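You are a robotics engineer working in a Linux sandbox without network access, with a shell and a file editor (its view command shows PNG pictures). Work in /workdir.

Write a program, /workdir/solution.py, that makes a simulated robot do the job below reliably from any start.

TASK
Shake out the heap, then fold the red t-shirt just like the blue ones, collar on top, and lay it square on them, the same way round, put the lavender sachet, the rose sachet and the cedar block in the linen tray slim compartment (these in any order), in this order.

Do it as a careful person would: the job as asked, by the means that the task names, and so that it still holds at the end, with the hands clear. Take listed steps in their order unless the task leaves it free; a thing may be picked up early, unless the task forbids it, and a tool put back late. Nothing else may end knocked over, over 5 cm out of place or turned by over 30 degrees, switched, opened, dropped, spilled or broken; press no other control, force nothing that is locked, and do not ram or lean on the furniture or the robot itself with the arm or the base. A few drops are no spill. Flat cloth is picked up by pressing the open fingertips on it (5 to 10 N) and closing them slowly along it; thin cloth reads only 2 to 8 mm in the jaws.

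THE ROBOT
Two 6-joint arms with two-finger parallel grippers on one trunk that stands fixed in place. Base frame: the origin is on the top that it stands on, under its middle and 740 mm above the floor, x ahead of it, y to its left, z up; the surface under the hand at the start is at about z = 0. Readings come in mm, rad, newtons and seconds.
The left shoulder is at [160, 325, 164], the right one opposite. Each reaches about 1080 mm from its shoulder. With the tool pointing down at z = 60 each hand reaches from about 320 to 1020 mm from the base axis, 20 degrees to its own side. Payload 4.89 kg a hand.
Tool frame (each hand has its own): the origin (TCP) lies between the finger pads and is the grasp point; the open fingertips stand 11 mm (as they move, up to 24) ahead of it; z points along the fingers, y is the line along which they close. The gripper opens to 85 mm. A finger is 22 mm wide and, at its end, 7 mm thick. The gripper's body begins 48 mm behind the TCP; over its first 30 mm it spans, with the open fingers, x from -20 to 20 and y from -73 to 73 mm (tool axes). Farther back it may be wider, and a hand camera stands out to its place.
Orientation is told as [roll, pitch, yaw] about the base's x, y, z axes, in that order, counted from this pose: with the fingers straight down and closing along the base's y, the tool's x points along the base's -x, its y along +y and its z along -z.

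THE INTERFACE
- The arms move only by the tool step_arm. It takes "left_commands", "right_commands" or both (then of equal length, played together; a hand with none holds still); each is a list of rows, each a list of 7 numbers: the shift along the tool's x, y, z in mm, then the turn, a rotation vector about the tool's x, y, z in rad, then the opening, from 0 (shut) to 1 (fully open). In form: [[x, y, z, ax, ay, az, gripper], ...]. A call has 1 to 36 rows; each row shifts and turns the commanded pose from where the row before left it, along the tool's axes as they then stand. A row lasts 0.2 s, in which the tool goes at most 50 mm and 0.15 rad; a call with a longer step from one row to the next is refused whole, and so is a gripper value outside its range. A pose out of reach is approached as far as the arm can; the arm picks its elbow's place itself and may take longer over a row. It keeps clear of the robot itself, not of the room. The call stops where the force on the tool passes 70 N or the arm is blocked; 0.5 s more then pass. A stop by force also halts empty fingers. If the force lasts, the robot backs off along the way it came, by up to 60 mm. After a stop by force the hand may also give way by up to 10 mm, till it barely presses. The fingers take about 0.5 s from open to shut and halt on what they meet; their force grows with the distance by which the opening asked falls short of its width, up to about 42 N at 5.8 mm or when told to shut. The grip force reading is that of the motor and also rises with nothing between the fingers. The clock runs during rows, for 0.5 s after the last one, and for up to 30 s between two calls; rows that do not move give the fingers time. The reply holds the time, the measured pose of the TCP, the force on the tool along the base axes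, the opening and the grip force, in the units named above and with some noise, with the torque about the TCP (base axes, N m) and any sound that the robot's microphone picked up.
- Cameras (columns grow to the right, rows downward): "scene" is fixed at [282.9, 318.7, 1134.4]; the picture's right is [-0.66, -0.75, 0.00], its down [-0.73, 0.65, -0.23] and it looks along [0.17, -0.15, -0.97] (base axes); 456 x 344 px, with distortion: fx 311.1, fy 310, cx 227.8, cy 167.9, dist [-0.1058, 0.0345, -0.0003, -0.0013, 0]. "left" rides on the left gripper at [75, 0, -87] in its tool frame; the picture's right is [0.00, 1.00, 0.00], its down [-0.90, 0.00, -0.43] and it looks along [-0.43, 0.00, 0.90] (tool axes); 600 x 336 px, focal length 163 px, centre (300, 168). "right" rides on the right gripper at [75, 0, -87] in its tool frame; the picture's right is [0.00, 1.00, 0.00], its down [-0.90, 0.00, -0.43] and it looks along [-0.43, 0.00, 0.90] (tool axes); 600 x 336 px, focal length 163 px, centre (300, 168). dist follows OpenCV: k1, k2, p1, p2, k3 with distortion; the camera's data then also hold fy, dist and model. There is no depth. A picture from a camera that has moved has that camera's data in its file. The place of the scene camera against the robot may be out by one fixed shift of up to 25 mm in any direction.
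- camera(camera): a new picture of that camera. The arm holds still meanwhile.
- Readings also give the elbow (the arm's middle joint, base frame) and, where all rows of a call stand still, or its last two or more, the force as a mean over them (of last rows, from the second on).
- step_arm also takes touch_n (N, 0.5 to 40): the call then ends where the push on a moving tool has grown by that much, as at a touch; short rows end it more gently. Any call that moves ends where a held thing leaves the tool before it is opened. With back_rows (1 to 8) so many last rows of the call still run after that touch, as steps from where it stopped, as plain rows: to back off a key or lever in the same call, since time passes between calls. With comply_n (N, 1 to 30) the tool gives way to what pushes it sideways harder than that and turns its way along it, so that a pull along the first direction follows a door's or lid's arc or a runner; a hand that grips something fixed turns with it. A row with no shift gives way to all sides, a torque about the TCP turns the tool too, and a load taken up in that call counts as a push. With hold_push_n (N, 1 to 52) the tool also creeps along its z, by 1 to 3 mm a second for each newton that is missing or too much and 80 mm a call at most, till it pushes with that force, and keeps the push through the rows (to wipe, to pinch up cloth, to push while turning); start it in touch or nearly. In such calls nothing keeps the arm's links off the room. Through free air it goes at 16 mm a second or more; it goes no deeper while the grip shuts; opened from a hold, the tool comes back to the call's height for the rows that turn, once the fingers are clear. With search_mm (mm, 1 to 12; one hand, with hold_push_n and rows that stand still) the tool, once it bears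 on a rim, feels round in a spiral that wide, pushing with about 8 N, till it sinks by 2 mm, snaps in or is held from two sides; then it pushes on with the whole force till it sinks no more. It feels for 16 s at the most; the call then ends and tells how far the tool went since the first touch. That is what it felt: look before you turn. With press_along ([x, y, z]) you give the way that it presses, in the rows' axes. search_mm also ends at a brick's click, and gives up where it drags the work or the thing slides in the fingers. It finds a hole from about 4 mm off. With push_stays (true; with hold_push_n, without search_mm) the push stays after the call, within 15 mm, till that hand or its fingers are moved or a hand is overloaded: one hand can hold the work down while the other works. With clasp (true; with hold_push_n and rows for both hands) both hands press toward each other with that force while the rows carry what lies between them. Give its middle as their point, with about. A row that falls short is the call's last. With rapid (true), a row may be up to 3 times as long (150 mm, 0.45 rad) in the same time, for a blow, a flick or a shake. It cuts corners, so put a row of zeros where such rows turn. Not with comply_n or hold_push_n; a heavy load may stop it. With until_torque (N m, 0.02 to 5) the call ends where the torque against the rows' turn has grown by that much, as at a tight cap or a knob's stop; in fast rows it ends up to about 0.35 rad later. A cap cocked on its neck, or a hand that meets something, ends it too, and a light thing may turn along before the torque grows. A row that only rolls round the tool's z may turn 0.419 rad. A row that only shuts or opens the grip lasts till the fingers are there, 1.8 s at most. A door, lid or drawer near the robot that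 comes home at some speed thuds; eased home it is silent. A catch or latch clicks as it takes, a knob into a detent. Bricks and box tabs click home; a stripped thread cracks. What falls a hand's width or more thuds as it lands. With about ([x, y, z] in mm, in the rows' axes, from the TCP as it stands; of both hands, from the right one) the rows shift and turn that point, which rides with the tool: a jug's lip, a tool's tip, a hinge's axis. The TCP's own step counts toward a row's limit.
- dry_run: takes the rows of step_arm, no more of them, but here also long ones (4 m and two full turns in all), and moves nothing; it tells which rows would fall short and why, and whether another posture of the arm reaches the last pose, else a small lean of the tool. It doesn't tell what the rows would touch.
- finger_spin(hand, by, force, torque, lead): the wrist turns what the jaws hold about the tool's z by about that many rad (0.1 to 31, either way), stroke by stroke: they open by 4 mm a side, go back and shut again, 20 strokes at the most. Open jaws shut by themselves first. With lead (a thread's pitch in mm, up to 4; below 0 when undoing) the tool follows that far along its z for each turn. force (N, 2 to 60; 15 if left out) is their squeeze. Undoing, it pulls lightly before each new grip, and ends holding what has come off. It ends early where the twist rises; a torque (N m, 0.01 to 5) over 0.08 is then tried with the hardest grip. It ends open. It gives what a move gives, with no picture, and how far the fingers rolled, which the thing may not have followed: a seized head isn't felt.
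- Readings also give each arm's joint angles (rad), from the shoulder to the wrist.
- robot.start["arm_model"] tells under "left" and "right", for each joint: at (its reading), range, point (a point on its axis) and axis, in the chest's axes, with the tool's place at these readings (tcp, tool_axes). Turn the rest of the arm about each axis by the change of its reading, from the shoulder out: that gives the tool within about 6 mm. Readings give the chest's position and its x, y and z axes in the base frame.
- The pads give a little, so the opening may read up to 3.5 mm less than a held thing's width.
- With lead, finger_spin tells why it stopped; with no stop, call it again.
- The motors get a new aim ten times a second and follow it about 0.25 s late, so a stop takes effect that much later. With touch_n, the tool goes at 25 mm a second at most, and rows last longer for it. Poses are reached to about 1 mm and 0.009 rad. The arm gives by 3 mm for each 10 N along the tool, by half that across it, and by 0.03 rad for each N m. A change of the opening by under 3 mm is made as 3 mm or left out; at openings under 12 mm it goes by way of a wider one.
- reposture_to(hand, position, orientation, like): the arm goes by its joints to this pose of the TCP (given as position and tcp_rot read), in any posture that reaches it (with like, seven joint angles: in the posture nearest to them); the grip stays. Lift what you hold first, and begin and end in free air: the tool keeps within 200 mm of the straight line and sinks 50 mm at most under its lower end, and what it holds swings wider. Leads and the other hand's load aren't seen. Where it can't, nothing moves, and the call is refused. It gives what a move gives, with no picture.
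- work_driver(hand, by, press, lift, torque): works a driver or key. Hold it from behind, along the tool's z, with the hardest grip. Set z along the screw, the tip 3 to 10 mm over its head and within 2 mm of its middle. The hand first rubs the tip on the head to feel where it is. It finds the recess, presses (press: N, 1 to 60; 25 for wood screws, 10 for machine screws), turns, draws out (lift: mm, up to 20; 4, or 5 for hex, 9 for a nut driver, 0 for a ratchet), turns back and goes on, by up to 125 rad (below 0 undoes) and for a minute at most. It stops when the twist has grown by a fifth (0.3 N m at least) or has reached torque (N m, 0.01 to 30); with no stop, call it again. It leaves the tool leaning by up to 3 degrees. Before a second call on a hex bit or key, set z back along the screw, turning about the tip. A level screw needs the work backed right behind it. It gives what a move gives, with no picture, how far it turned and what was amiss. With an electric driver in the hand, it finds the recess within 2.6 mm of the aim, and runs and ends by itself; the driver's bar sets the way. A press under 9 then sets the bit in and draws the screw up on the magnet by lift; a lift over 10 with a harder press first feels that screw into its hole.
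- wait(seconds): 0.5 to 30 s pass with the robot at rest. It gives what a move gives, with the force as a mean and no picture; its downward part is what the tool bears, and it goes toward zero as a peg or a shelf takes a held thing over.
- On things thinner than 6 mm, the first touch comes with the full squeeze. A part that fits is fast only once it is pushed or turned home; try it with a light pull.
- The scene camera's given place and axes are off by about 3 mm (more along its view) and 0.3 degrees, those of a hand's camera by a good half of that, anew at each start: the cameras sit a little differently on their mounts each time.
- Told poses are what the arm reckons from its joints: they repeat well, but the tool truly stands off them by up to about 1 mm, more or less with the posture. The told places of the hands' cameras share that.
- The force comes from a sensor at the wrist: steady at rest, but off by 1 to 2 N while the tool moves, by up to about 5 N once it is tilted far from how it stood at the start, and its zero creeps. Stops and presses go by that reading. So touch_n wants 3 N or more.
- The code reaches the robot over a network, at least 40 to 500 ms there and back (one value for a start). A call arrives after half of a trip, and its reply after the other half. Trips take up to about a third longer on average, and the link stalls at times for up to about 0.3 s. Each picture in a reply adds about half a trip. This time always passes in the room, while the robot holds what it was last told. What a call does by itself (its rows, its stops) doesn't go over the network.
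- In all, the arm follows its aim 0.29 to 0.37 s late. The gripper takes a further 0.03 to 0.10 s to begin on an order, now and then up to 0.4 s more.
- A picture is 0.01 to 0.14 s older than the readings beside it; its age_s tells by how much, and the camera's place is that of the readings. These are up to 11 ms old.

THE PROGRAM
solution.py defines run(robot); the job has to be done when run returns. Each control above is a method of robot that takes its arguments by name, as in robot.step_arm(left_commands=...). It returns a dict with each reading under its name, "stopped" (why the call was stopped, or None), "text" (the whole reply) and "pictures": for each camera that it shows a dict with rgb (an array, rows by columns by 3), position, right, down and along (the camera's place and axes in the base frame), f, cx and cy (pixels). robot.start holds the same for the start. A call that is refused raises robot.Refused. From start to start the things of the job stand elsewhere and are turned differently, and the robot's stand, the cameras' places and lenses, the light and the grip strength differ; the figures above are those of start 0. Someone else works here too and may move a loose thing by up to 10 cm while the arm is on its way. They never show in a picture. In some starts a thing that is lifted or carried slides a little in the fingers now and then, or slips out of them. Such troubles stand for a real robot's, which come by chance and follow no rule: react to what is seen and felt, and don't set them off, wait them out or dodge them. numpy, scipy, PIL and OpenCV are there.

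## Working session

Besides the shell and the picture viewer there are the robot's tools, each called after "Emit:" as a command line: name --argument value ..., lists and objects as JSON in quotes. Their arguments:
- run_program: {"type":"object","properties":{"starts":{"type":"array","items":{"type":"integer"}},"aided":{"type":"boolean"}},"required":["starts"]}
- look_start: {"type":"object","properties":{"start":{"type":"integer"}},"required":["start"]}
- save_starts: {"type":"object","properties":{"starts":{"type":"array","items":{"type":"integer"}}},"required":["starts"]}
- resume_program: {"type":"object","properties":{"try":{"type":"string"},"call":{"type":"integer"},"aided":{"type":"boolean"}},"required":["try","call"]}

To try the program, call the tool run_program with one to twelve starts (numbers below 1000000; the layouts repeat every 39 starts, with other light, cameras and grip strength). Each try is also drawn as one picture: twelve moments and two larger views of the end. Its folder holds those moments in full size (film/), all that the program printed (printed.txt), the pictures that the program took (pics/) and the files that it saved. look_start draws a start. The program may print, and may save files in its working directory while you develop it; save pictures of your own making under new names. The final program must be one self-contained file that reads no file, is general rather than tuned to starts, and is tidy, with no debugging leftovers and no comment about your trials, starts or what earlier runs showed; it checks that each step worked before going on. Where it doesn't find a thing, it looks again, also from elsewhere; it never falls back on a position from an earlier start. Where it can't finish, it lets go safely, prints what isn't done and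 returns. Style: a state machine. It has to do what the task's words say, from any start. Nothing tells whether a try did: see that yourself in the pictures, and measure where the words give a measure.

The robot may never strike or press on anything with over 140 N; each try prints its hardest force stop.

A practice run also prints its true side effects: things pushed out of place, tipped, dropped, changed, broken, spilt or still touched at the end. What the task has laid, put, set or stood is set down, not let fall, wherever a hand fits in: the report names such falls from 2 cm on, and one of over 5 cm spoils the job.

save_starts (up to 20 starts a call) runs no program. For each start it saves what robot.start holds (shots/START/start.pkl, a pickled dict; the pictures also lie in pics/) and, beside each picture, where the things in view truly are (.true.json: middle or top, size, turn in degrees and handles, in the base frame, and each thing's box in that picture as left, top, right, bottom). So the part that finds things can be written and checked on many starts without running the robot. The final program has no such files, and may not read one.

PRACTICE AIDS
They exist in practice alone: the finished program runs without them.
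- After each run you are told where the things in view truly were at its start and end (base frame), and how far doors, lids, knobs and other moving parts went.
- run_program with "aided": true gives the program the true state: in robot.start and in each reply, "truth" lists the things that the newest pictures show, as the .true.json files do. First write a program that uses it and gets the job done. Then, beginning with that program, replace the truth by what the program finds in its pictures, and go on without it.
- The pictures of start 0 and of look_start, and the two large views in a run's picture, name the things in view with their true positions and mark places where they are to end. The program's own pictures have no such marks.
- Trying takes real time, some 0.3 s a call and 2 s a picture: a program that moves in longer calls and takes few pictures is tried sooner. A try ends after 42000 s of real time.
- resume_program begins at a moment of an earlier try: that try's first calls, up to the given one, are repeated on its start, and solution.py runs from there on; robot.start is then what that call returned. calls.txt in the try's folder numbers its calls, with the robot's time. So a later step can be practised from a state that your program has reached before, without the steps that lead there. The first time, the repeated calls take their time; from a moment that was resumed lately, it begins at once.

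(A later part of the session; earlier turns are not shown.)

```bash
cd /workdir && for s in 78 79 80 81 82 84 86 87 88 89; do echo "--- $s $(head -1 runs/011_start$s/log.txt | tr -d "'{}")"; grep -E "flat_shirt|half_folded|folded_strip|folded_packet|overhang" runs/011_start$s/log.txt | cut -c3-200 | sed 's/\],\[/ /g'; done
```

```text
--- 78 heap: A, half: hem, st: 30, hs: 40, hc: 24
 flat_shirt True ang 0.4 o[348,-140] tips[[421,52 418,-52]] sides[[-156,158 -156,158 -159,157 -162,158 -196,196 -187,176 -143,139]] len 427
 half_folded True ang 2.2 o[348,-251] tips[[417,33 0,0]] sides[[0,258 1,257 -2,254 0,252 -1,291 -1,275 -2,246]] len 430
 folded_strip True ang 2.2 o[337,-149] tips[[427,53 423,-56]] sides[[-90,87 -91,90 -92,93 -90,91 -90,88 -91,92 -90,88]] len 436
 folded_packet True ang 182.0 o[644,-137] tips[[112,49 112,-51]] sides[[-82,84 -93,93 -94,93 -92,92 -89,89]] len 226
 folded_packet True ang 14.7 o[448,349] tips[[118,31 121,-53]] sides[[-81,85 -90,90 -94,92 -86,88 -88,92]] len 243
 overhang [0,24,5,7] size 243 189 pile 216 182 turn -2.1
 folded_packet True ang 18.7 o[447,346] tips[[118,52 115,-49]] sides[[-86,90 -95,95 -93,95 -91,93 -95,90]] len 236
 overhang [0,18,7,3] size 236 192 pile 216 182 turn 2.0
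--- 79 heap: A, half: hem, st: 0, hs: 0, hc: 24
 flat_shirt True ang -0.3 o[334,-140] tips[[438,52 432,-52]] sides[[-150,152 -152,154 -157,157 -159,157 -208,178 -184,182 -160,166]] len 440
 half_folded True ang -5.9 o[321,-233] tips[[436,75 37,-19]] sides[[-9,246 -19,249 -3,257 3,269 1,309 -11,302 24,271]] len 442
 folded_strip True ang -5.2 o[330,-132] tips[[432,69 434,-22]] sides[[-104,91 -104,93 -95,94 -90,93 -89,90 -104,85 -69,79]] len 445
 folded_packet True ang 173.2 o[641,-164] tips[[113,31 115,-51]] sides[[-90,53 -89,94 -97,100 -93,88 -94,90]] len 231
 folded_packet True ang -6.5 o[493,316] tips[[116,33 122,-55]] sides[[-51,78 -60,83 -110,99 -92,98 -82,97]] len 245
 overhang [9,13,13,13] size 245 199 pile 218 182 turn -5.9
--- 80 heap: B, half: hem, st: 30, hs: 0, hc: 30
 flat_shirt True ang 1.0 o[342,-142] tips[[431,53 425,-53]] sides[[-157,151 -159,159 -163,160 -162,160 -192,181 -181,169 -155,155]] len 433
 half_folded True ang 0.6 o[347,-242] tips[[421,38 0,0]] sides[[-1,247 -1,253 0,256 -1,255 0,278 0,266 1,247]] len 441
 folded_strip True ang 1.3 o[338,-139] tips[[433,52 426,-59]] sides[[-92,92 -93,95 -95,95 -95,95 -97,93 -94,92 -93,87]] len 443
 folded_packet True ang 181.3 o[651,-132] tips[[109,25 106,-51]] sides[[-84,78 -91,95 -104,96 -94,94 -91,92]] len 222
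 folded_packet True ang 3.0 o[509,342] tips[[114,25 118,-50]] sides[[-73,80 -81,88 -97,104 -96,96 -94,99]] len 237
 overhang [-9,23,6,24] size 237 198 pile 218 188 turn -6.3
 folded_packet True ang 8.8 o[504,338] tips[[117,32 114,-53]] sides[[-94,80 -101,101 -101,101 -100,98 -98,96]] len 234
 overhang [-3,19,6,14] size 234 202 pile 218 188 turn -0.5
--- 81 heap: C, half: hem, st: 0, hs: 40, hc: 30
 flat_shirt True ang -1.3 o[342,-142] tips[[419,51 421,-51]] sides[[-152,156 -153,161 -161,161 -161,161 -180,187 -158,170 -129,143]] len 427
 half_folded True ang -2.7 o[332,-255] tips[[426,63 0,0]] sides[[0,260 -1,263 -1,267 6,272 -9,305 14,286 17,260]] len 439
 folded_strip True ang -2.9 o[328,-153] tips[[428,81 435,-25]] sides[[-91,89 -94,93 -94,93 -89,92 -95,91 -78,90 -73,91]] len 444
 folded_packet True ang 178.7 o[640,-168] tips[[113,50 109,-32]] sides[[-86,66 -89,89 -94,102 -95,92 -94,88]] len 225
 folded_packet True ang 352.5 o[441,559] tips[[110,28 119,-50]] sides[[-61,77 -75,86 -101,89 -81,87 -87,87]] len 238
 overhang [-9,21,4,10] size 238 186 pile 219 180 turn -3.6
 folded_packet True ang 354.8 o[430,554] tips[[115,52 115,-51]] sides[[-81,81 -92,100 -105,97 -90,95 -93,89]] len 231
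 overhang [1,11,18,14] size 231 205 pile 219 180 turn -1.3
--- 82 heap: A, half: collar, st: 30, hs: 40, hc: 24
 flat_shirt True ang -1.5 o[342,-143] tips[[431,50 427,-50]] sides[[-155,157 -150,156 -160,158 -164,160 -208,198 -183,184 -162,160]] len 435
 half_folded True ang -0.7 o[340,-249] tips[[426,40 0,0]] sides[[1,253 -1,249 -2,252 1,255 2,296 1,283 3,259]] len 436
 folded_strip True ang -1.0 o[337,-149] tips[[430,63 432,-43]] sides[[-91,91 -92,94 -93,93 -91,89 -88,88 -87,89 -82,88]] len 440
 folded_strip True ang -0.3 o[349,-151] tips[[424,54 422,-51]] sides[[-90,92 -92,92 -91,93 -91,89 -86,86 -84,86 -84,82]] len 432
 folded_packet True ang -2.0 o[451,-153] tips[[100,64 105,-69]] sides[[-84,88 -95,93 -93,95 -95,95 -92,86]] len 210
 folded_packet True ang 349.2 o[544,392] tips[[105,68 108,-61]] sides[[-87,93 -96,96 -95,97 -95,94 -91,91]] len 216
 overhang [-4,2,6,8] size 216 194 pile 216 185 turn -2.6
--- 84 heap: C, half: hem, st: 30, hs: 40, hc: 18
 flat_shirt True ang 1.8 o[340,-146] tips[[424,50 419,-50]] sides[[-157,162 -157,161 -162,158 -163,157 -219,189 -183,177 -130,152]] len 428
 half_folded True ang -1.6 o[338,-241] tips[[419,63 0,0]] sides[[-8,248 -6,249 1,253 5,260 -3,299 13,279 18,240]] len 431
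 folded_strip True ang -1.8 o[336,-138] tips[[416,76 422,-27]] sides[[-101,93 -98,94 -94,94 -85,91 -93,90 -79,85 -74,82]] len 434
 folded_packet True ang 176.5 o[635,-151] tips[[116,35 112,-52]] sides[[-90,64 -90,90 -93,96 -93,90 -93,90]] len 234
 folded_packet True ang 351.7 o[612,316] tips[[114,33 125,-68]] sides[[-62,82 -71,86 -103,97 -87,88 -79,94]] len 250
 overhang [3,23,6,8] size 250 197 pile 218 185 turn -5.8
 folded_packet True ang 351.5 o[612,316] tips[[113,33 125,-67]] sides[[-63,82 -70,86 -104,96 -85,88 -80,94]] len 250
 overhang [3,23,6,8] size 250 198 pile 218 185 turn -6.0
--- 86 heap: B, half: hem, st: 45, hs: 40, hc: 24
 flat_shirt True ang -0.2 o[344,-200] tips[[422,51 426,-51]] sides[[-158,162 -158,160 -162,158 -165,159 -209,201 -191,181 -155,151]] len 432
 half_folded True ang 1.4 o[345,-305] tips[[424,31 0,0]] sides[[3,255 2,253 -2,251 2,248 0,296 -1,275 -2,246]] len 442
 folded_strip True ang 0.4 o[329,-201] tips[[430,44 435,-56]] sides[[-89,85 -90,86 -92,92 -89,91 -89,89 -90,86 -92,86]] len 440
 folded_packet True ang 179.8 o[644,-200] tips[[108,27 110,-47]] sides[[-83,89 -91,91 -89,91 -93,91 -93,91]] len 220
 folded_packet True ang 346.8 o[405,263] tips[[110,52 106,-25]] sides[[-84,87 -90,91 -93,92 -86,87 -96,88]] len 219
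 overhang [-15,15,9,1] size 219 186 pile 219 182 turn 4.4
--- 87 heap: D, half: collar, st: 30, hs: 0, hc: 24
 flat_shirt True ang 0.8 o[336,-139] tips[[433,52 427,-52]] sides[[-156,154 -156,154 -157,157 -158,160 -183,181 -172,176 -152,160]] len 437
 half_folded True ang -0.8 o[333,-236] tips[[429,42 0,0]] sides[[1,250 4,250 -1,253 -2,256 1,283 2,276 2,259]] len 435
 folded_strip True ang -0.5 o[331,-136] tips[[435,62 433,-48]] sides[[-87,89 -87,89 -92,92 -93,91 -88,90 -86,88 -86,88]] len 439
 folded_packet True ang -2.5 o[441,-141] tips[[106,62 98,-72]] sides[[-82,86 -91,89 -92,92 -94,93 -90,90]] len 211
 folded_packet True ang 0.6 o[477,326] tips[[104,65 107,-62]] sides[[-82,76 -97,99 -96,94 -91,91 -94,90]] len 214
 overhang [-4,0,2,12] size 214 196 pile 216 183 turn -1.0
--- 88 heap: D, half: hem, st: 0, hs: 40, hc: 24
 flat_shirt True ang -1.0 o[340,-188] tips[[421,52 421,-52]] sides[[-149,157 -153,158 -157,157 -155,159 -190,194 -173,179 -135,143]] len 428
 half_folded True ang -1.9 o[329,-282] tips[[428,40 0,0]] sides[[-1,245 0,244 0,249 0,250 2,290 0,278 3,253]] len 432
 folded_strip True ang -2.3 o[329,-181] tips[[426,60 430,-47]] sides[[-92,86 -91,89 -92,94 -90,90 -89,87 -87,87 -86,86]] len 435
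 folded_packet True ang 177.5 o[638,-192] tips[[109,45 113,-39]] sides[[-81,83 -88,88 -89,89 -91,92 -85,93]] len 229
 folded_packet True ang 2.3 o[409,223] tips[[119,34 117,-42]] sides[[-89,81 -90,86 -90,94 -94,94 -98,91]] len 237
 overhang [3,21,8,2] size 237 190 pile 214 183 turn 2.1
 folded_packet True ang -0.8 o[407,230] tips[[113,48 112,-39]] sides[[-81,85 -92,92 -95,97 -98,100 -100,92]] len 227
 overhang [-1,15,8,8] size 227 196 pile 214 183 turn -1.0
--- 89 heap: A, half: hem, st: 45, hs: 0, hc: 18
 flat_shirt True ang -0.8 o[341,-139] tips[[424,49 419,-49]] sides[[-153,147 -152,150 -153,155 -158,156 -191,185 -176,180 -142,148]] len 428
 half_folded True ang -0.9 o[337,-236] tips[[421,36 0,0]] sides[[10,238 6,242 -1,241 -1,243 2,280 5,271 5,243]] len 433
 folded_strip True ang -1.0 o[335,-134] tips[[429,52 425,-49]] sides[[-84,86 -85,87 -90,92 -92,90 -87,87 -84,86 -82,84]] len 434
 folded_packet True ang 179.8 o[644,-140] tips[[112,52 108,-51]] sides[[-81,79 -87,87 -89,89 -92,90 -92,94]] len 224
 folded_packet True ang 351.6 o[447,301] tips[[116,36 114,-48]] sides[[-70,78 -78,90 -96,90 -85,91 -90,98]] len 232
 overhang [-3,19,8,0] size 232 187 pile 218 184 turn -2.4
 folded_packet True ang 355.4 o[443,309] tips[[117,63 113,-38]] sides[[-77,79 -92,90 -98,93 -89,93 -94,94]] len 235
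 overhang [1,13,4,10] size 235 192 pile 218 184 turn 1.4
```

```bash
cd /workdir; ls; ls dev dev/src; wc -l dev/src/*; cat dev/mk.sh; cat dev/src/a_base.py
```

```text
__pycache__
dev
pics
runs
shots
solution.py
start0
dev:
e1.py
e2.py
e3.py
e4.py
e5.py
e6.py
geo.py
lib.py
load.txt
m5.py
m6.py
mk.sh
mock.py
p1.py
p2.py
s2.py
s3.py
see.py
sheet.py
sheet0.png
sheet1.png
src
stages.py
summ.py
t1.py
t2.py
t3.py
t4.py
tsee.py
v.png
v1.png

dev/src:
a_base.py
b_see.py
c_shirt.py
d_job.py
x_r3.py
x_stow.py
z_dev.py
  307 dev/src/a_base.py
  183 dev/src/b_see.py
   76 dev/src/c_shirt.py
  425 dev/src/d_job.py
   48 dev/src/x_r3.py
   11 dev/src/x_stow.py
   70 dev/src/z_dev.py
 1120 total
#!/bin/bash
# mk.sh [variant files...] : dev build ; mk.sh final : plain build
cd /workdir/dev/src
if [ "$1" = final ]; then cat a_base.py b_see.py c_shirt.py d_job.py > /workdir/solution.py
else cat a_base.py b_see.py c_shirt.py d_job.py z_dev.py "$@" > /workdir/solution.py; fi
"""Shake out a t-shirt, fold it, stack it on the folded ones and stow the scented things.

Lengths are in mm and angles in rad, in the robot's base frame unless a Frame is named.
"""
from collections import Counter, namedtuple
from enum import Enum, auto

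import cv2
import numpy as np
from scipy.spatial.transform import Rotation

# The robot.
LEFT, RIGHT = HANDS = ("left", "right")
SIDE = {LEFT: 1, RIGHT: -1}
SHOULDER_AXIS = {LEFT: np.array([60.0, 420.0, 164.0]), RIGHT: np.array([60.0, -420.0, 164.0])}
ARM_LENGTH, ARM_OFFSET, WRIST_LINK, TOOL_LENGTH = 817.0, 134.0, 100.0, 242.0
BODY_RADIUS = 280.0             # a low wrist has to stay this far from its shoulder's axis
FINGERS_DOWN = np.diag([-1.0, 1.0, -1.0])
OPEN = 85.0
CAMERA_OFFSET = 75.0
GRIPPER_IN_PICTURE = np.array([
    (217, 183), (251, 183), (251, 222), (243, 266), (357, 266), (351, 218), (351, 183),
    (384, 183), (418, 234), (474, 234), (578, 336), (27, 336), (131, 234), (186, 234)])

# The things.
SHIRT_WIDTH, SHIRT_LENGTH = 315.0, 415.0
PILE_HEIGHT = 48.0
TRAY_LENGTH, TRAY_WIDTH, RIM_HEIGHT, TRAY_FLOOR = 360.0, 260.0, 22.0, 6.0
SLOT_LENGTH, SLOT_WIDTH, WALL = 240.0, 66.0, 8.0
Kind = namedtuple("Kind", "length width tint berth")
SMALL_THINGS = {    # tint: magenta and warmth against the table; berth: place along the slot
    "lavender sachet": Kind(54.0, 44.0, (0.18, -0.27), -71.0),
    "rose sachet": Kind(54.0, 44.0, (0.12, -0.09), 71.0),
    "cedar block": Kind(48.0, 30.0, (0.10, 0.04), 0.0),
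}
THING_HEIGHT = 20.0
GRIP_ROOM, GRIP_HEIGHT, CARRY_RISE = 9.0, 4.0, 34.0

# Handling the cloth.
Pinch = namedtuple("Pinch", "opening inset push")       # inset: from the edge to the TCP
HEAP_PINCH = Pinch(34.0, 33.0, 7.0)
EDGE_PINCH = Pinch(34.0, 13.0, 7.0)
PACKET_PINCH = Pinch(48.0, 19.0, 9.0)
HEAP_TURN = 0.0
HEM_CORNER = 24.0
HEM_STRETCH = 40.0
STROKE = 30.0
HOVER = 100.0
HANG_X, HANG_HEIGHT = 360.0, 476.0
LAY_AWAY = ((320, 466, 0), (725, 46, 0), (760, 8, 0))   # x, height and lean of the fingertips
LAY_TOWARD = ((815, 450, 1.0), (815, 430, 1.0), (395, 40, 0.2), (360, 8, 0))
FOLD_WIDTH, FOLD_LENGTH = 182.0, 222.0
FOLD_ALLOWANCE = 14.0           # a pinch draws the cloth outward and a crease takes some up


# ---------------------------------------------------------------- geometry

def heading(angle):
    return np.array([np.cos(angle), np.sin(angle)])


def bearing(vector):
    return float(np.arctan2(vector[1], vector[0]))


def distance(a, b):
    return float(np.linalg.norm(np.subtract(a, b)))


def nearest_turn(angle, near, period=np.pi):
    """The angle, changed by whole periods, that lies nearest to another."""
    return (angle - near + period / 2) % period - period / 2 + near


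class Frame:
    """A place and a heading on the table: u runs along the heading, v to its left."""

    def __init__(self, origin, angle=0.0):
        self.origin, self.angle = np.array(origin[:2], float), float(angle)
        self.along, self.across = heading(angle), heading(angle + np.pi / 2)

    def world(self, u, v):
        return self.origin + np.multiply.outer(u, self.along) + np.multiply.outer(v, self.across)

    def local(self, points):
        offset = np.asarray(points, float) - self.origin
        return offset @ self.along, offset @ self.across

    def moved(self, u=0.0, v=0.0, turn=0.0):
        return Frame(self.world(u, v), self.angle + turn)


class Outline:
    """The edge of a garment, measured in a frame."""

    def __init__(self, points, frame):
        self.points, self.frame = points, frame
        self.u, self.v = frame.local(points)
        self.length = self.u.max() - self.u.min()

    def sides(self, u):
        """The right and the left edge at u."""
        return self._extent(self.v, np.abs(self.u - u))

    def ends(self, v):
        """The near and the far edge at v."""
        return self._extent(self.u, np.abs(self.v - v))

    @staticmethod
    def _extent(values, gaps):
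        band = values[gaps <= gaps.min() + 3]
        return np.array([band.min(), band.max()])

    def aligned(self, stations, left_share=0.5):
        """The outline in a frame laid along its middle line (or one side) at these stations."""
        line = [self.sides(u) @ (1 - left_share, left_share) for u in stations]
        slope, offset = np.polyfit(stations, line, 1)
        return Outline(self.points, self.frame.moved(0, offset, np.arctan(slope)))

    def squared(self):
        """The outline of a folded garment in a frame at its middle, along its middle line."""
        stations = np.linspace(self.u.min() + 45, self.u.max() - 45, 12)
        straight = self.aligned(stations)
        return Outline(self.points, straight.frame.moved(straight.u.min() + straight.length / 2))

    def width(self):
        stations = np.linspace(self.u.min() + 45, self.u.max() - 45, 12)
        return float(np.percentile([np.ptp(self.sides(u)) for u in stations], 80))

    def tip(self, side):
        """The (u, v) of the farthest point to one side of the middle: a point of the collar."""
        band = np.abs(self.v - side * 52) < 34
        if not band.any():
            return np.zeros(2)
        farthest = band & (self.u > self.u[band].max() - 3)
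        return np.array([self.u[band].max(), self.v[farthest].mean()])

    def collar(self):
        return (self.tip(1) + self.tip(-1)) / 2


# ---------------------------------------------------------------- the arms

Pose = namedtuple("Pose", "position rotation opening")


def finger_reach(opening):
    """How far the fingertips stand ahead of the TCP."""
    return float(np.interp(opening, [0, 34, 60, OPEN], [24, 23, 19, 11]))


def reach_to_spare(hand, pose):
    """By how much the arm could stretch beyond this pose."""
    tool = pose.rotation[:, 2]
    wrist = pose.position - TOOL_LENGTH * tool - SHOULDER_AXIS[hand]
    plane = bearing(wrist) + SIDE[hand] * np.arcsin(min(1, ARM_OFFSET / np.hypot(*wrist[:2])))
    link = np.cross(tool, np.append(heading(plane + np.pi / 2), 0))
    forearm = wrist - WRIST_LINK * link / np.linalg.norm(link)
    return ARM_LENGTH - np.hypot(forearm[:2] @ heading(plane), forearm[2])


def leaning(place, height, yaw, opening, lean=0.0, toward=0.0):
    """The pose with the fingertips at a place, the fingers leaning toward a bearing."""
    tilt = Rotation.from_rotvec(lean * np.append(heading(toward - np.pi / 2), 0))
    rotation = (tilt * Rotation.from_euler("z", yaw)).as_matrix() @ FINGERS_DOWN
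    tip = np.array([place[0], place[1], height])
    return Pose(tip - finger_reach(opening) * rotation[:, 2], rotation, opening)


def upright(hand, place, height, yaw, opening):
    """The pose with the fingertips at a place, leaning no more than the arm's reach demands."""
    outward = bearing(np.subtract(place, SHOULDER_AXIS[hand][:2]))
    for lean in np.arange(0, 1.0, 0.04):
        pose = leaning(place, height, yaw, opening, lean, outward)
        if reach_to_spare(hand, pose) > 8:
            break
    return pose


def shifted(pose, by, opening=None):
    return Pose(pose.position + by, pose.rotation, pose.opening if opening is None else opening)


def raised(poses, rise):
    return {hand: shifted(pose, [0, 0, rise]) for hand, pose in poses.items()}


def carried(pose, source, target):
    """The pose that brings what the hand holds from one frame on the table to another."""
    turn = Rotation.from_euler("z", target.angle - source.angle).as_matrix()
    place = target.world(*source.local(pose.position[:2]))
    return Pose(np.append(place, pose.position[2]), turn @ pose.rotation, pose.opening)


class Arms:
    """Moves the hands through poses and keeps the latest readings."""

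    def __init__(self, robot):
        self.robot, self.reading = robot, robot.start
        self.opening = {hand: min(OPEN, self.width(hand)) for hand in HANDS}

    def pose(self, hand):
        turn = Rotation.from_euler("xyz", self.reading[hand + "_tcp_rot"]).as_matrix()
        position = np.array(self.reading[hand + "_position"], float)
        return Pose(position, turn @ FINGERS_DOWN, self.opening[hand])

    def tip(self, hand):
        pose = self.pose(hand)
        return pose.position + finger_reach(self.width(hand)) * pose.rotation[:, 2]

    def yaw(self, hand):
        return bearing(self.pose(hand).rotation[:, 1]) - np.pi / 2

    def width(self, hand):
        return float(self.reading[hand + "_grip_width"])

    def holds_cloth(self, hands=HANDS):
        return all(self.opening[hand] == 0 and 1.0 < self.width(hand) < 25 for hand in hands)

    def picture(self, hand):
        return self.robot.camera(camera=hand)["pictures"][hand]

    def play(self, rows, **options):
        """Run one call's rows. False if it was refused or stopped."""
        try:
            self.reading = self.robot.step_arm(
                **{hand + "_commands": rows[hand] for hand in rows}, **options)
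        except self.robot.Refused:
            return False
        for hand in rows:
            self.opening[hand] = rows[hand][-1][6] * OPEN
        return not self.reading["stopped"]

    def move(self, *waypoints, step=45.0, **options):
        """Go through waypoints, each a dict of poses by hand. True if the hands got there."""
        hands = [hand for hand in HANDS if any(hand in waypoint for waypoint in waypoints)]
        current = {hand: self.pose(hand) for hand in hands}
        path = []
        for waypoint in waypoints:
            target = {**current, **waypoint}
            path += self._between(current, target, step)
            current = target
        for first in range(0, len(path), 36):
            part = path[first:first + 36]
            rows = {hand: self._rows([self.pose(hand)] + [poses[hand] for poses in part])
                    for hand in hands}
            if not self.play(rows, **options):
                return False
            if any(distance(self.pose(hand).position, part[-1][hand].position) > 12
                   for hand in hands):
                return False
        return True

    @staticmethod
    def _between(start, end, step):
        turns = {hand: Rotation.from_matrix(start[hand].rotation.T @ end[hand].rotation).as_rotvec()
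                 for hand in start}
        count = int(np.ceil(max(
            max(distance(start[hand].position, end[hand].position) / step,
                np.linalg.norm(turns[hand]) / 0.135, 1) for hand in start)))
        return [{hand: Pose(a.position + share * (end[hand].position - a.position),
                            a.rotation @ Rotation.from_rotvec(share * turns[hand]).as_matrix(),
                            a.opening + share * (end[hand].opening - a.opening))
                 for hand, a in start.items()}
                for share in np.arange(1, count + 1) / count]

    @staticmethod
    def _rows(poses):
        return [[*(a.rotation.T @ (b.position - a.position)).tolist(),
                 *Rotation.from_matrix(a.rotation.T @ b.rotation).as_rotvec().tolist(),
                 float(np.clip(b.opening / OPEN, 0, 1))] for a, b in zip(poses, poses[1:])]

    def travel(self, target):
        """Take both hands to poses, round a corner where one has to pass behind the other."""
        start = {hand: self.pose(hand) for hand in HANDS}

        def gap(poses):
            return poses[LEFT].position - poses[RIGHT].position

        staggered = [poses for poses in (start, target)
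                     if gap(poses)[0] < -220 and gap(poses)[1] < 200]
        if len(staggered) != 1:
            return self.move(target)
        abreast = target if staggered[0] is start else start
        corner = {hand: shifted(pose, [0, abreast[hand].position[1] - pose.position[1], 0])
                  for hand, pose in staggered[0].items()}
        return self.move(corner, target)

    def pinch(self, poses, push):
        """Press the fingertips on the cloth at these poses and close them along it."""
        if not self.move(raised(poses, 9)):
            return False
        shares = [1, 1, 1, 0.75, 0.5, 0.25, 0]
        self.play({hand: [[0] * 6 + [share * pose.opening / OPEN] for share in shares]
                   for hand, pose in poses.items()}, hold_push_n=push)
        return self.holds_cloth(poses)

    def displaced(self, hands, by, opening):
        """The poses with the fingertips moved by so much."""
        tips = {hand: self.tip(hand) + by for hand in hands}
        return {hand: upright(hand, tip[:2], tip[2], self.yaw(hand), opening)
                for hand, tip in tips.items()}

    def let_go(self, hands=HANDS, stroke=(0.0, 0.0)):
        """Open low over the cloth, stroke the pinched pleat flat and rise."""
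        return self.move(*[self.displaced(hands, np.append(np.multiply(stroke, share), rise), 38.0)
                           for share, rise in ((0, 3), (0, 5), (0.5, 5), (1, 6), (1, 80))])
```

```bash
cd /workdir; cat dev/src/b_see.py
```

```text
# ---------------------------------------------------------------- seeing

Thing = namedtuple("Thing", "frame length width")


class PlanView:
    """Hand camera pictures laid on a level plane, as if seen from straight above."""

    def __init__(self, pictures, frame, half_size, height, pixel=2.0):
        self.frame, self.half_size, self.pixel = frame, np.array(half_size, float), pixel
        self.u = np.arange(-half_size[0], half_size[0], pixel)
        self.v = np.arange(-half_size[1], half_size[1], pixel)
        places = frame.world(*np.meshgrid(self.u, self.v))
        points = np.dstack([places, np.full(places.shape[:2], height)])
        self.rgb = np.zeros(points.shape, np.float32)
        best_slant = np.full(points.shape[:2], 1.6)
        for picture in pictures:
            rgb, slant = self._sample(picture, points)
            better = slant < best_slant
            self.rgb[better], best_slant[better] = rgb[better], slant[better]
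        self.seen = best_slant < 1.6
        red, green, blue = cv2.split(cv2.GaussianBlur(self.rgb, (0, 0), 0.8))
        self.brightness = red + green + blue + 30
        self.magenta = (red - 2 * green + blue) / self.brightness
        self.warmth = (red - blue) / self.brightness
        self.red = (self.magenta > 0.10) & (self.warmth > 0.10)

    @staticmethod
    def _sample(picture, points):
        """The picture's colours at the points, and how slantwise it sees them."""
        rays = points - picture["position"]
        depth = np.maximum(rays @ picture["along"], 1.0)
        columns = (picture["f"] * (rays @ picture["right"]) / depth + picture["cx"] - 0.5)
        rows = (picture["f"] * (rays @ picture["down"]) / depth + picture["cy"] - 0.5)
        columns, rows = columns.astype(np.float32), rows.astype(np.float32)
        clear = np.ones(picture["rgb"].shape[:2], np.uint8)
        cv2.fillPoly(clear, [GRIPPER_IN_PICTURE], 0)
        clear = cv2.remap(clear, columns, rows, cv2.INTER_NEAREST) > 0
        slant = np.hypot(rays[..., 0], rays[..., 1]) / np.abs(rays[..., 2])
        rgb = cv2.remap(picture["rgb"], columns, rows, cv2.INTER_CUBIC, borderMode=cv2.BORDER_REPLICATE)
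        return rgb, np.where(clear & (depth > 20), slant, np.inf)

    def patches(self, mask, bridge=0.0):
        """The outer contours of a mask, largest first, with gaps up to bridge closed."""
        size = int(bridge / self.pixel) | 1
        disc = cv2.getStructuringElement(cv2.MORPH_ELLIPSE, (size, size))
        mask = cv2.morphologyEx((mask & self.seen).astype(np.uint8), cv2.MORPH_CLOSE, disc)
        contours, _ = cv2.findContours(mask, cv2.RETR_EXTERNAL, cv2.CHAIN_APPROX_NONE)
        return sorted(contours, key=cv2.contourArea, reverse=True)

    def area(self, contour):
        return cv2.contourArea(contour) * self.pixel ** 2

    def inside(self, contour):
        return cv2.fillPoly(np.zeros(self.seen.shape, np.uint8), [contour], 1) > 0

    def points(self, contour):
        return self.frame.world(*(contour[:, 0] * self.pixel - self.half_size).T)

    def contour(self, points):
        pixels = (np.transpose(self.frame.local(points)) + self.half_size) / self.pixel
        return np.round(pixels).astype(np.int32)[:, None]

    def is_whole(self, contour):
        """Whether the patch lies clear of everything that the pictures miss."""
        seen = cv2.erode(self.seen.astype(np.uint8), np.ones((5, 5), np.uint8), borderValue=0)
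        return bool(seen[contour[:, 0, 1], contour[:, 0, 0]].all())

    def red_shirt(self):
        """The contour of the red shirt, or None."""
        patches = self.patches(self.red, bridge=18)
        return patches[0] if patches and self.area(patches[0]) > 10000 else None

    def print_area(self, contour):
        """How much of the pale print on the shirt's front shows."""
        hull = self.inside(cv2.convexHull(contour))
        white = (self.warmth < 0.08) & (self.brightness > 1.3 * np.median(self.brightness[hull]))
        core = cv2.erode(hull.astype(np.uint8), np.ones((15, 15), np.uint8)) > 0
        return (white & core & self.inside(contour)).sum() * self.pixel ** 2


def bounding_box(points):
    """The smallest rectangle round the points, its frame along the longer side."""
    centre, (a, b), degrees = cv2.minAreaRect(points.astype(np.float32))
    angle = np.radians(degrees) + (np.pi / 2 if b > a else 0)
    return Thing(Frame(centre, angle), max(a, b), min(a, b))


def farthest_pair(points):
    hull = cv2.convexHull(points.astype(np.float32))[:, 0].astype(float)
    gaps = np.linalg.norm(hull[:, None] - hull[None], axis=2)
    return hull[list(np.unravel_index(gaps.argmax(), gaps.shape))]


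def find_pile(view):
    """The outline of the folded blue shirts in a frame heading from collar to fold, or None."""
    for contour in view.patches((view.warmth < -0.04) & (view.magenta > -0.025), bridge=8):
        points = view.points(contour)
        box = bounding_box(points)
        if (180 < box.length < 290 and 140 < box.width < 240 and view.is_whole(contour)
                and view.area(contour) > 0.8 * box.length * box.width):
            ways = [Outline(points, box.frame.moved(turn=turn)).squared() for turn in (0, np.pi)]
            return max(ways, key=neckline_depth)
    return None


def neckline_depth(outline):
    """How far the middle of the near end is scooped out between two collar points."""
    def near(offsets):
        return np.array([outline.ends(v)[0] for v in offsets])

    points = [near(side * np.arange(38, 66, 4)).min() for side in (1, -1)]
    return near(np.arange(-20, 21, 5)).mean() - np.mean(points)


def find_slot(picture, guess):
    """The frame of the slim compartment, fitted to its four bright walls near a guess, or None."""
    def best_pair(light, places, spacing):
        beside = np.array([np.roll(light, shift, axis=1) for shift in (8, -8)])
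        ridges = light - 0.7 * beside.max(axis=0) - 0.3 * beside.min(axis=0)
        ridge = np.percentile(ridges, 30, axis=0)
        half = int(round(spacing / 2))
        score = np.where(np.abs(places) < 35, np.roll(ridge, half) + np.roll(ridge, -half), -np.inf)
        return score.max(), places[score.argmax()]

    fits = []
    for turn in np.radians(np.arange(-6, 6.1, 1.0)):
        view = PlanView([picture], guess.moved(turn=turn), (90, 180), RIM_HEIGHT, pixel=1.0)
        light = np.log(view.brightness)
        score_u, u = best_pair(light[np.abs(view.v) < 115], view.u, SLOT_WIDTH + WALL)
        score_v, v = best_pair(light[:, np.abs(view.u - u + 10) < 44].T, view.v, SLOT_LENGTH + WALL)
        fits.append((score_u, score_v, view.frame.moved(u, v)))
    score_u, score_v, frame = max(fits, key=lambda fit: fit[0])
    return frame if score_u > 0.2 and score_v > 0.08 else None


def find_small_things(picture, centre):
    """The sachets and the block that a picture shows round a place, by name."""
    view = PlanView([picture], Frame(centre), (260, 400), THING_HEIGHT / 2, pixel=1.0)
    wood = view.seen & (view.warmth > 0.06) & (np.abs(view.magenta + 0.025) < 0.045)
    if not wood.any():
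        return {}
    wood &= view.brightness >= np.median(view.brightness[wood])
    magenta = cv2.GaussianBlur(view.magenta, (0, 0), 1.2) - np.median(view.magenta[wood])
    warmth = view.warmth - np.median(view.warmth[wood])
    tinted = cv2.morphologyEx((magenta > 0.06).astype(np.uint8), cv2.MORPH_OPEN, np.ones((7, 7)))
    masks = {name: np.zeros_like(view.seen) for name in SMALL_THINGS}
    for contour in view.patches(tinted > 0):
        if 200 < view.area(contour) < 5000:
            inside = view.inside(contour)
            tint = np.median(magenta[inside]), np.median(warmth[inside])
            unlike, name = min((distance(kind.tint, tint), name) for name, kind in SMALL_THINGS.items())
            masks[name] |= inside & (unlike < 0.11)
    found = {}
    for name, kind in SMALL_THINGS.items():
        fits = [fit_box(view.points(contour), kind, picture["position"])
                for contour in view.patches(masks[name], bridge=13)
                if view.area(contour) > 800 and view.is_whole(contour)]
        frame, misfit = min(fits, key=lambda fit: fit[1], default=(None, np.inf))
        if misfit < 7:
            found[name] = Thing(frame, kind.length, kind.width)
    return found


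def fit_box(points, kind, eye):
    """The frame of a box with this silhouette at half its height, and the misfit of its shape."""
    directions = heading(np.radians(np.arange(0, 180, 5))).T
    high, low = (points @ directions.T).max(axis=0), (points @ directions.T).min(axis=0)
    centre = np.linalg.lstsq(directions, (high + low) / 2, rcond=None)[0]
    smear = (centre - eye[:2]) * THING_HEIGHT / (eye[2] - THING_HEIGHT / 2)
    breadth = high - low - 0.7 * np.abs(directions @ smear)
    fits = []
    for angle in np.radians(np.arange(0, 180, 1.5)):
        frame = Frame(centre, angle)
        rounding = 10.0
        expected = ((kind.length - rounding) * np.abs(directions @ frame.along)
                    + (kind.width - rounding) * np.abs(directions @ frame.across) + rounding)
        error = breadth - expected
        fits.append((np.std(error) + 0.4 * abs(error.mean()), frame))
    misfit, frame = min(fits, key=lambda fit: fit[0])
    return frame, misfit
```

```bash
cd /workdir; cat dev/src/c_shirt.py
```

```text
# ---------------------------------------------------------------- the shirt's shapes

Shirt = namedtuple("Shirt", "points print_area")


def near_edge(shirt):
    """The outline in a frame on the line between its two near corners, heading away."""
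    left, right = (shirt.points[np.argmin(shirt.points @ (1, -side))] for side in (1, -1))
    return Outline(shirt.points, Frame((left + right) / 2, bearing(left - right) - np.pi / 2))


def from_hem(outline):
    """The outline with its frame moved along itself to the hem."""
    middle = outline.sides(60).mean()
    hem = np.median([outline.ends(middle + v)[0] for v in np.arange(-60, 61, 10)])
    return Outline(outline.points, outline.frame.moved(hem))


def open_hem(shirt):
    """The outline in a frame at the hem, if that lies open and nearest to the robot, or None."""
    outline = near_edge(shirt)
    widths = np.array([np.ptp(outline.sides(u)) for u in (25, 60, 100)])
    bow = max(abs(outline.ends(v)[0]) for v in np.arange(-100, 101, 20))
    is_open = widths[0] > 0.8 * SHIRT_WIDTH and widths.max() < 1.15 * SHIRT_WIDTH and bow < 35
    return outline if is_open and outline.length > 150 else None


def flat_shirt(shirt):
    """The outline in a frame from hem to collar, if the shirt lies flat and face down, or None."""
    body = near_edge(shirt).aligned(np.arange(50, 221, 10))
    waist, collar = body.frame.world(70, 0), body.frame.world(*body.collar())
    outline = from_hem(Outline(shirt.points, Frame(waist, bearing(collar - waist))))
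    shoulders = [outline.ends(side * 120)[1] for side in (1, -1)]
    half_widths = np.abs([outline.sides(u) for u in np.arange(40, 221, 30)])
    is_flat = (shirt.print_area < 600
               and abs(outline.collar()[0] - SHIRT_LENGTH) < 30
               and 75 < distance(outline.tip(1), outline.tip(-1)) < 130
               and min(shoulders) > outline.collar()[0] - 55
               and np.abs(half_widths - SHIRT_WIDTH / 2).max() < 22)
    return outline if is_flat else None


def half_folded(shirt):
    """The outline in a frame along the right fold, if that side is folded in, or None."""
    stations = np.arange(50, 341, 10)
    outline = from_hem(near_edge(shirt).aligned(stations, left_share=0))
    edges = np.array([outline.sides(u) for u in stations])
    is_folded = (outline.length > SHIRT_LENGTH - 40 and np.abs(edges[:, 0]).max() < 15
                 and abs(np.median(edges[:15, 1]) - (SHIRT_WIDTH + FOLD_WIDTH) / 2) < 25)
    return outline if is_folded else None


def folded_strip(shirt):
    """The outline in a frame from hem to collar, if both sides are folded in, or None."""
    stations = np.arange(30, 351, 10)
    outline = from_hem(near_edge(shirt).aligned(stations))
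    half_widths = np.abs([outline.sides(u) for u in stations])
    is_strip = (outline.length > SHIRT_LENGTH - 40
                and np.abs(half_widths - FOLD_WIDTH / 2).max() < 22)
    return outline if is_strip else None


def folded_packet(shirt, angle):
    """The outline in a frame at its middle, heading near an angle, if it is folded up, or None."""
    outline = Outline(shirt.points, Frame(shirt.points.mean(axis=0), angle)).squared()
    is_packet = abs(outline.length - FOLD_LENGTH) < 30 and abs(outline.width() - FOLD_WIDTH) < 30
    return outline if is_packet else None


def overhang(outline, pile):
    """How far the four edges of an outline stand out beyond those of the pile."""
    u, v = pile.frame.local(outline.points)
    return (np.array([-u.min(), u.max(), -v.min(), v.max()])
            - np.repeat([pile.length, pile.width()], 2) / 2)
```

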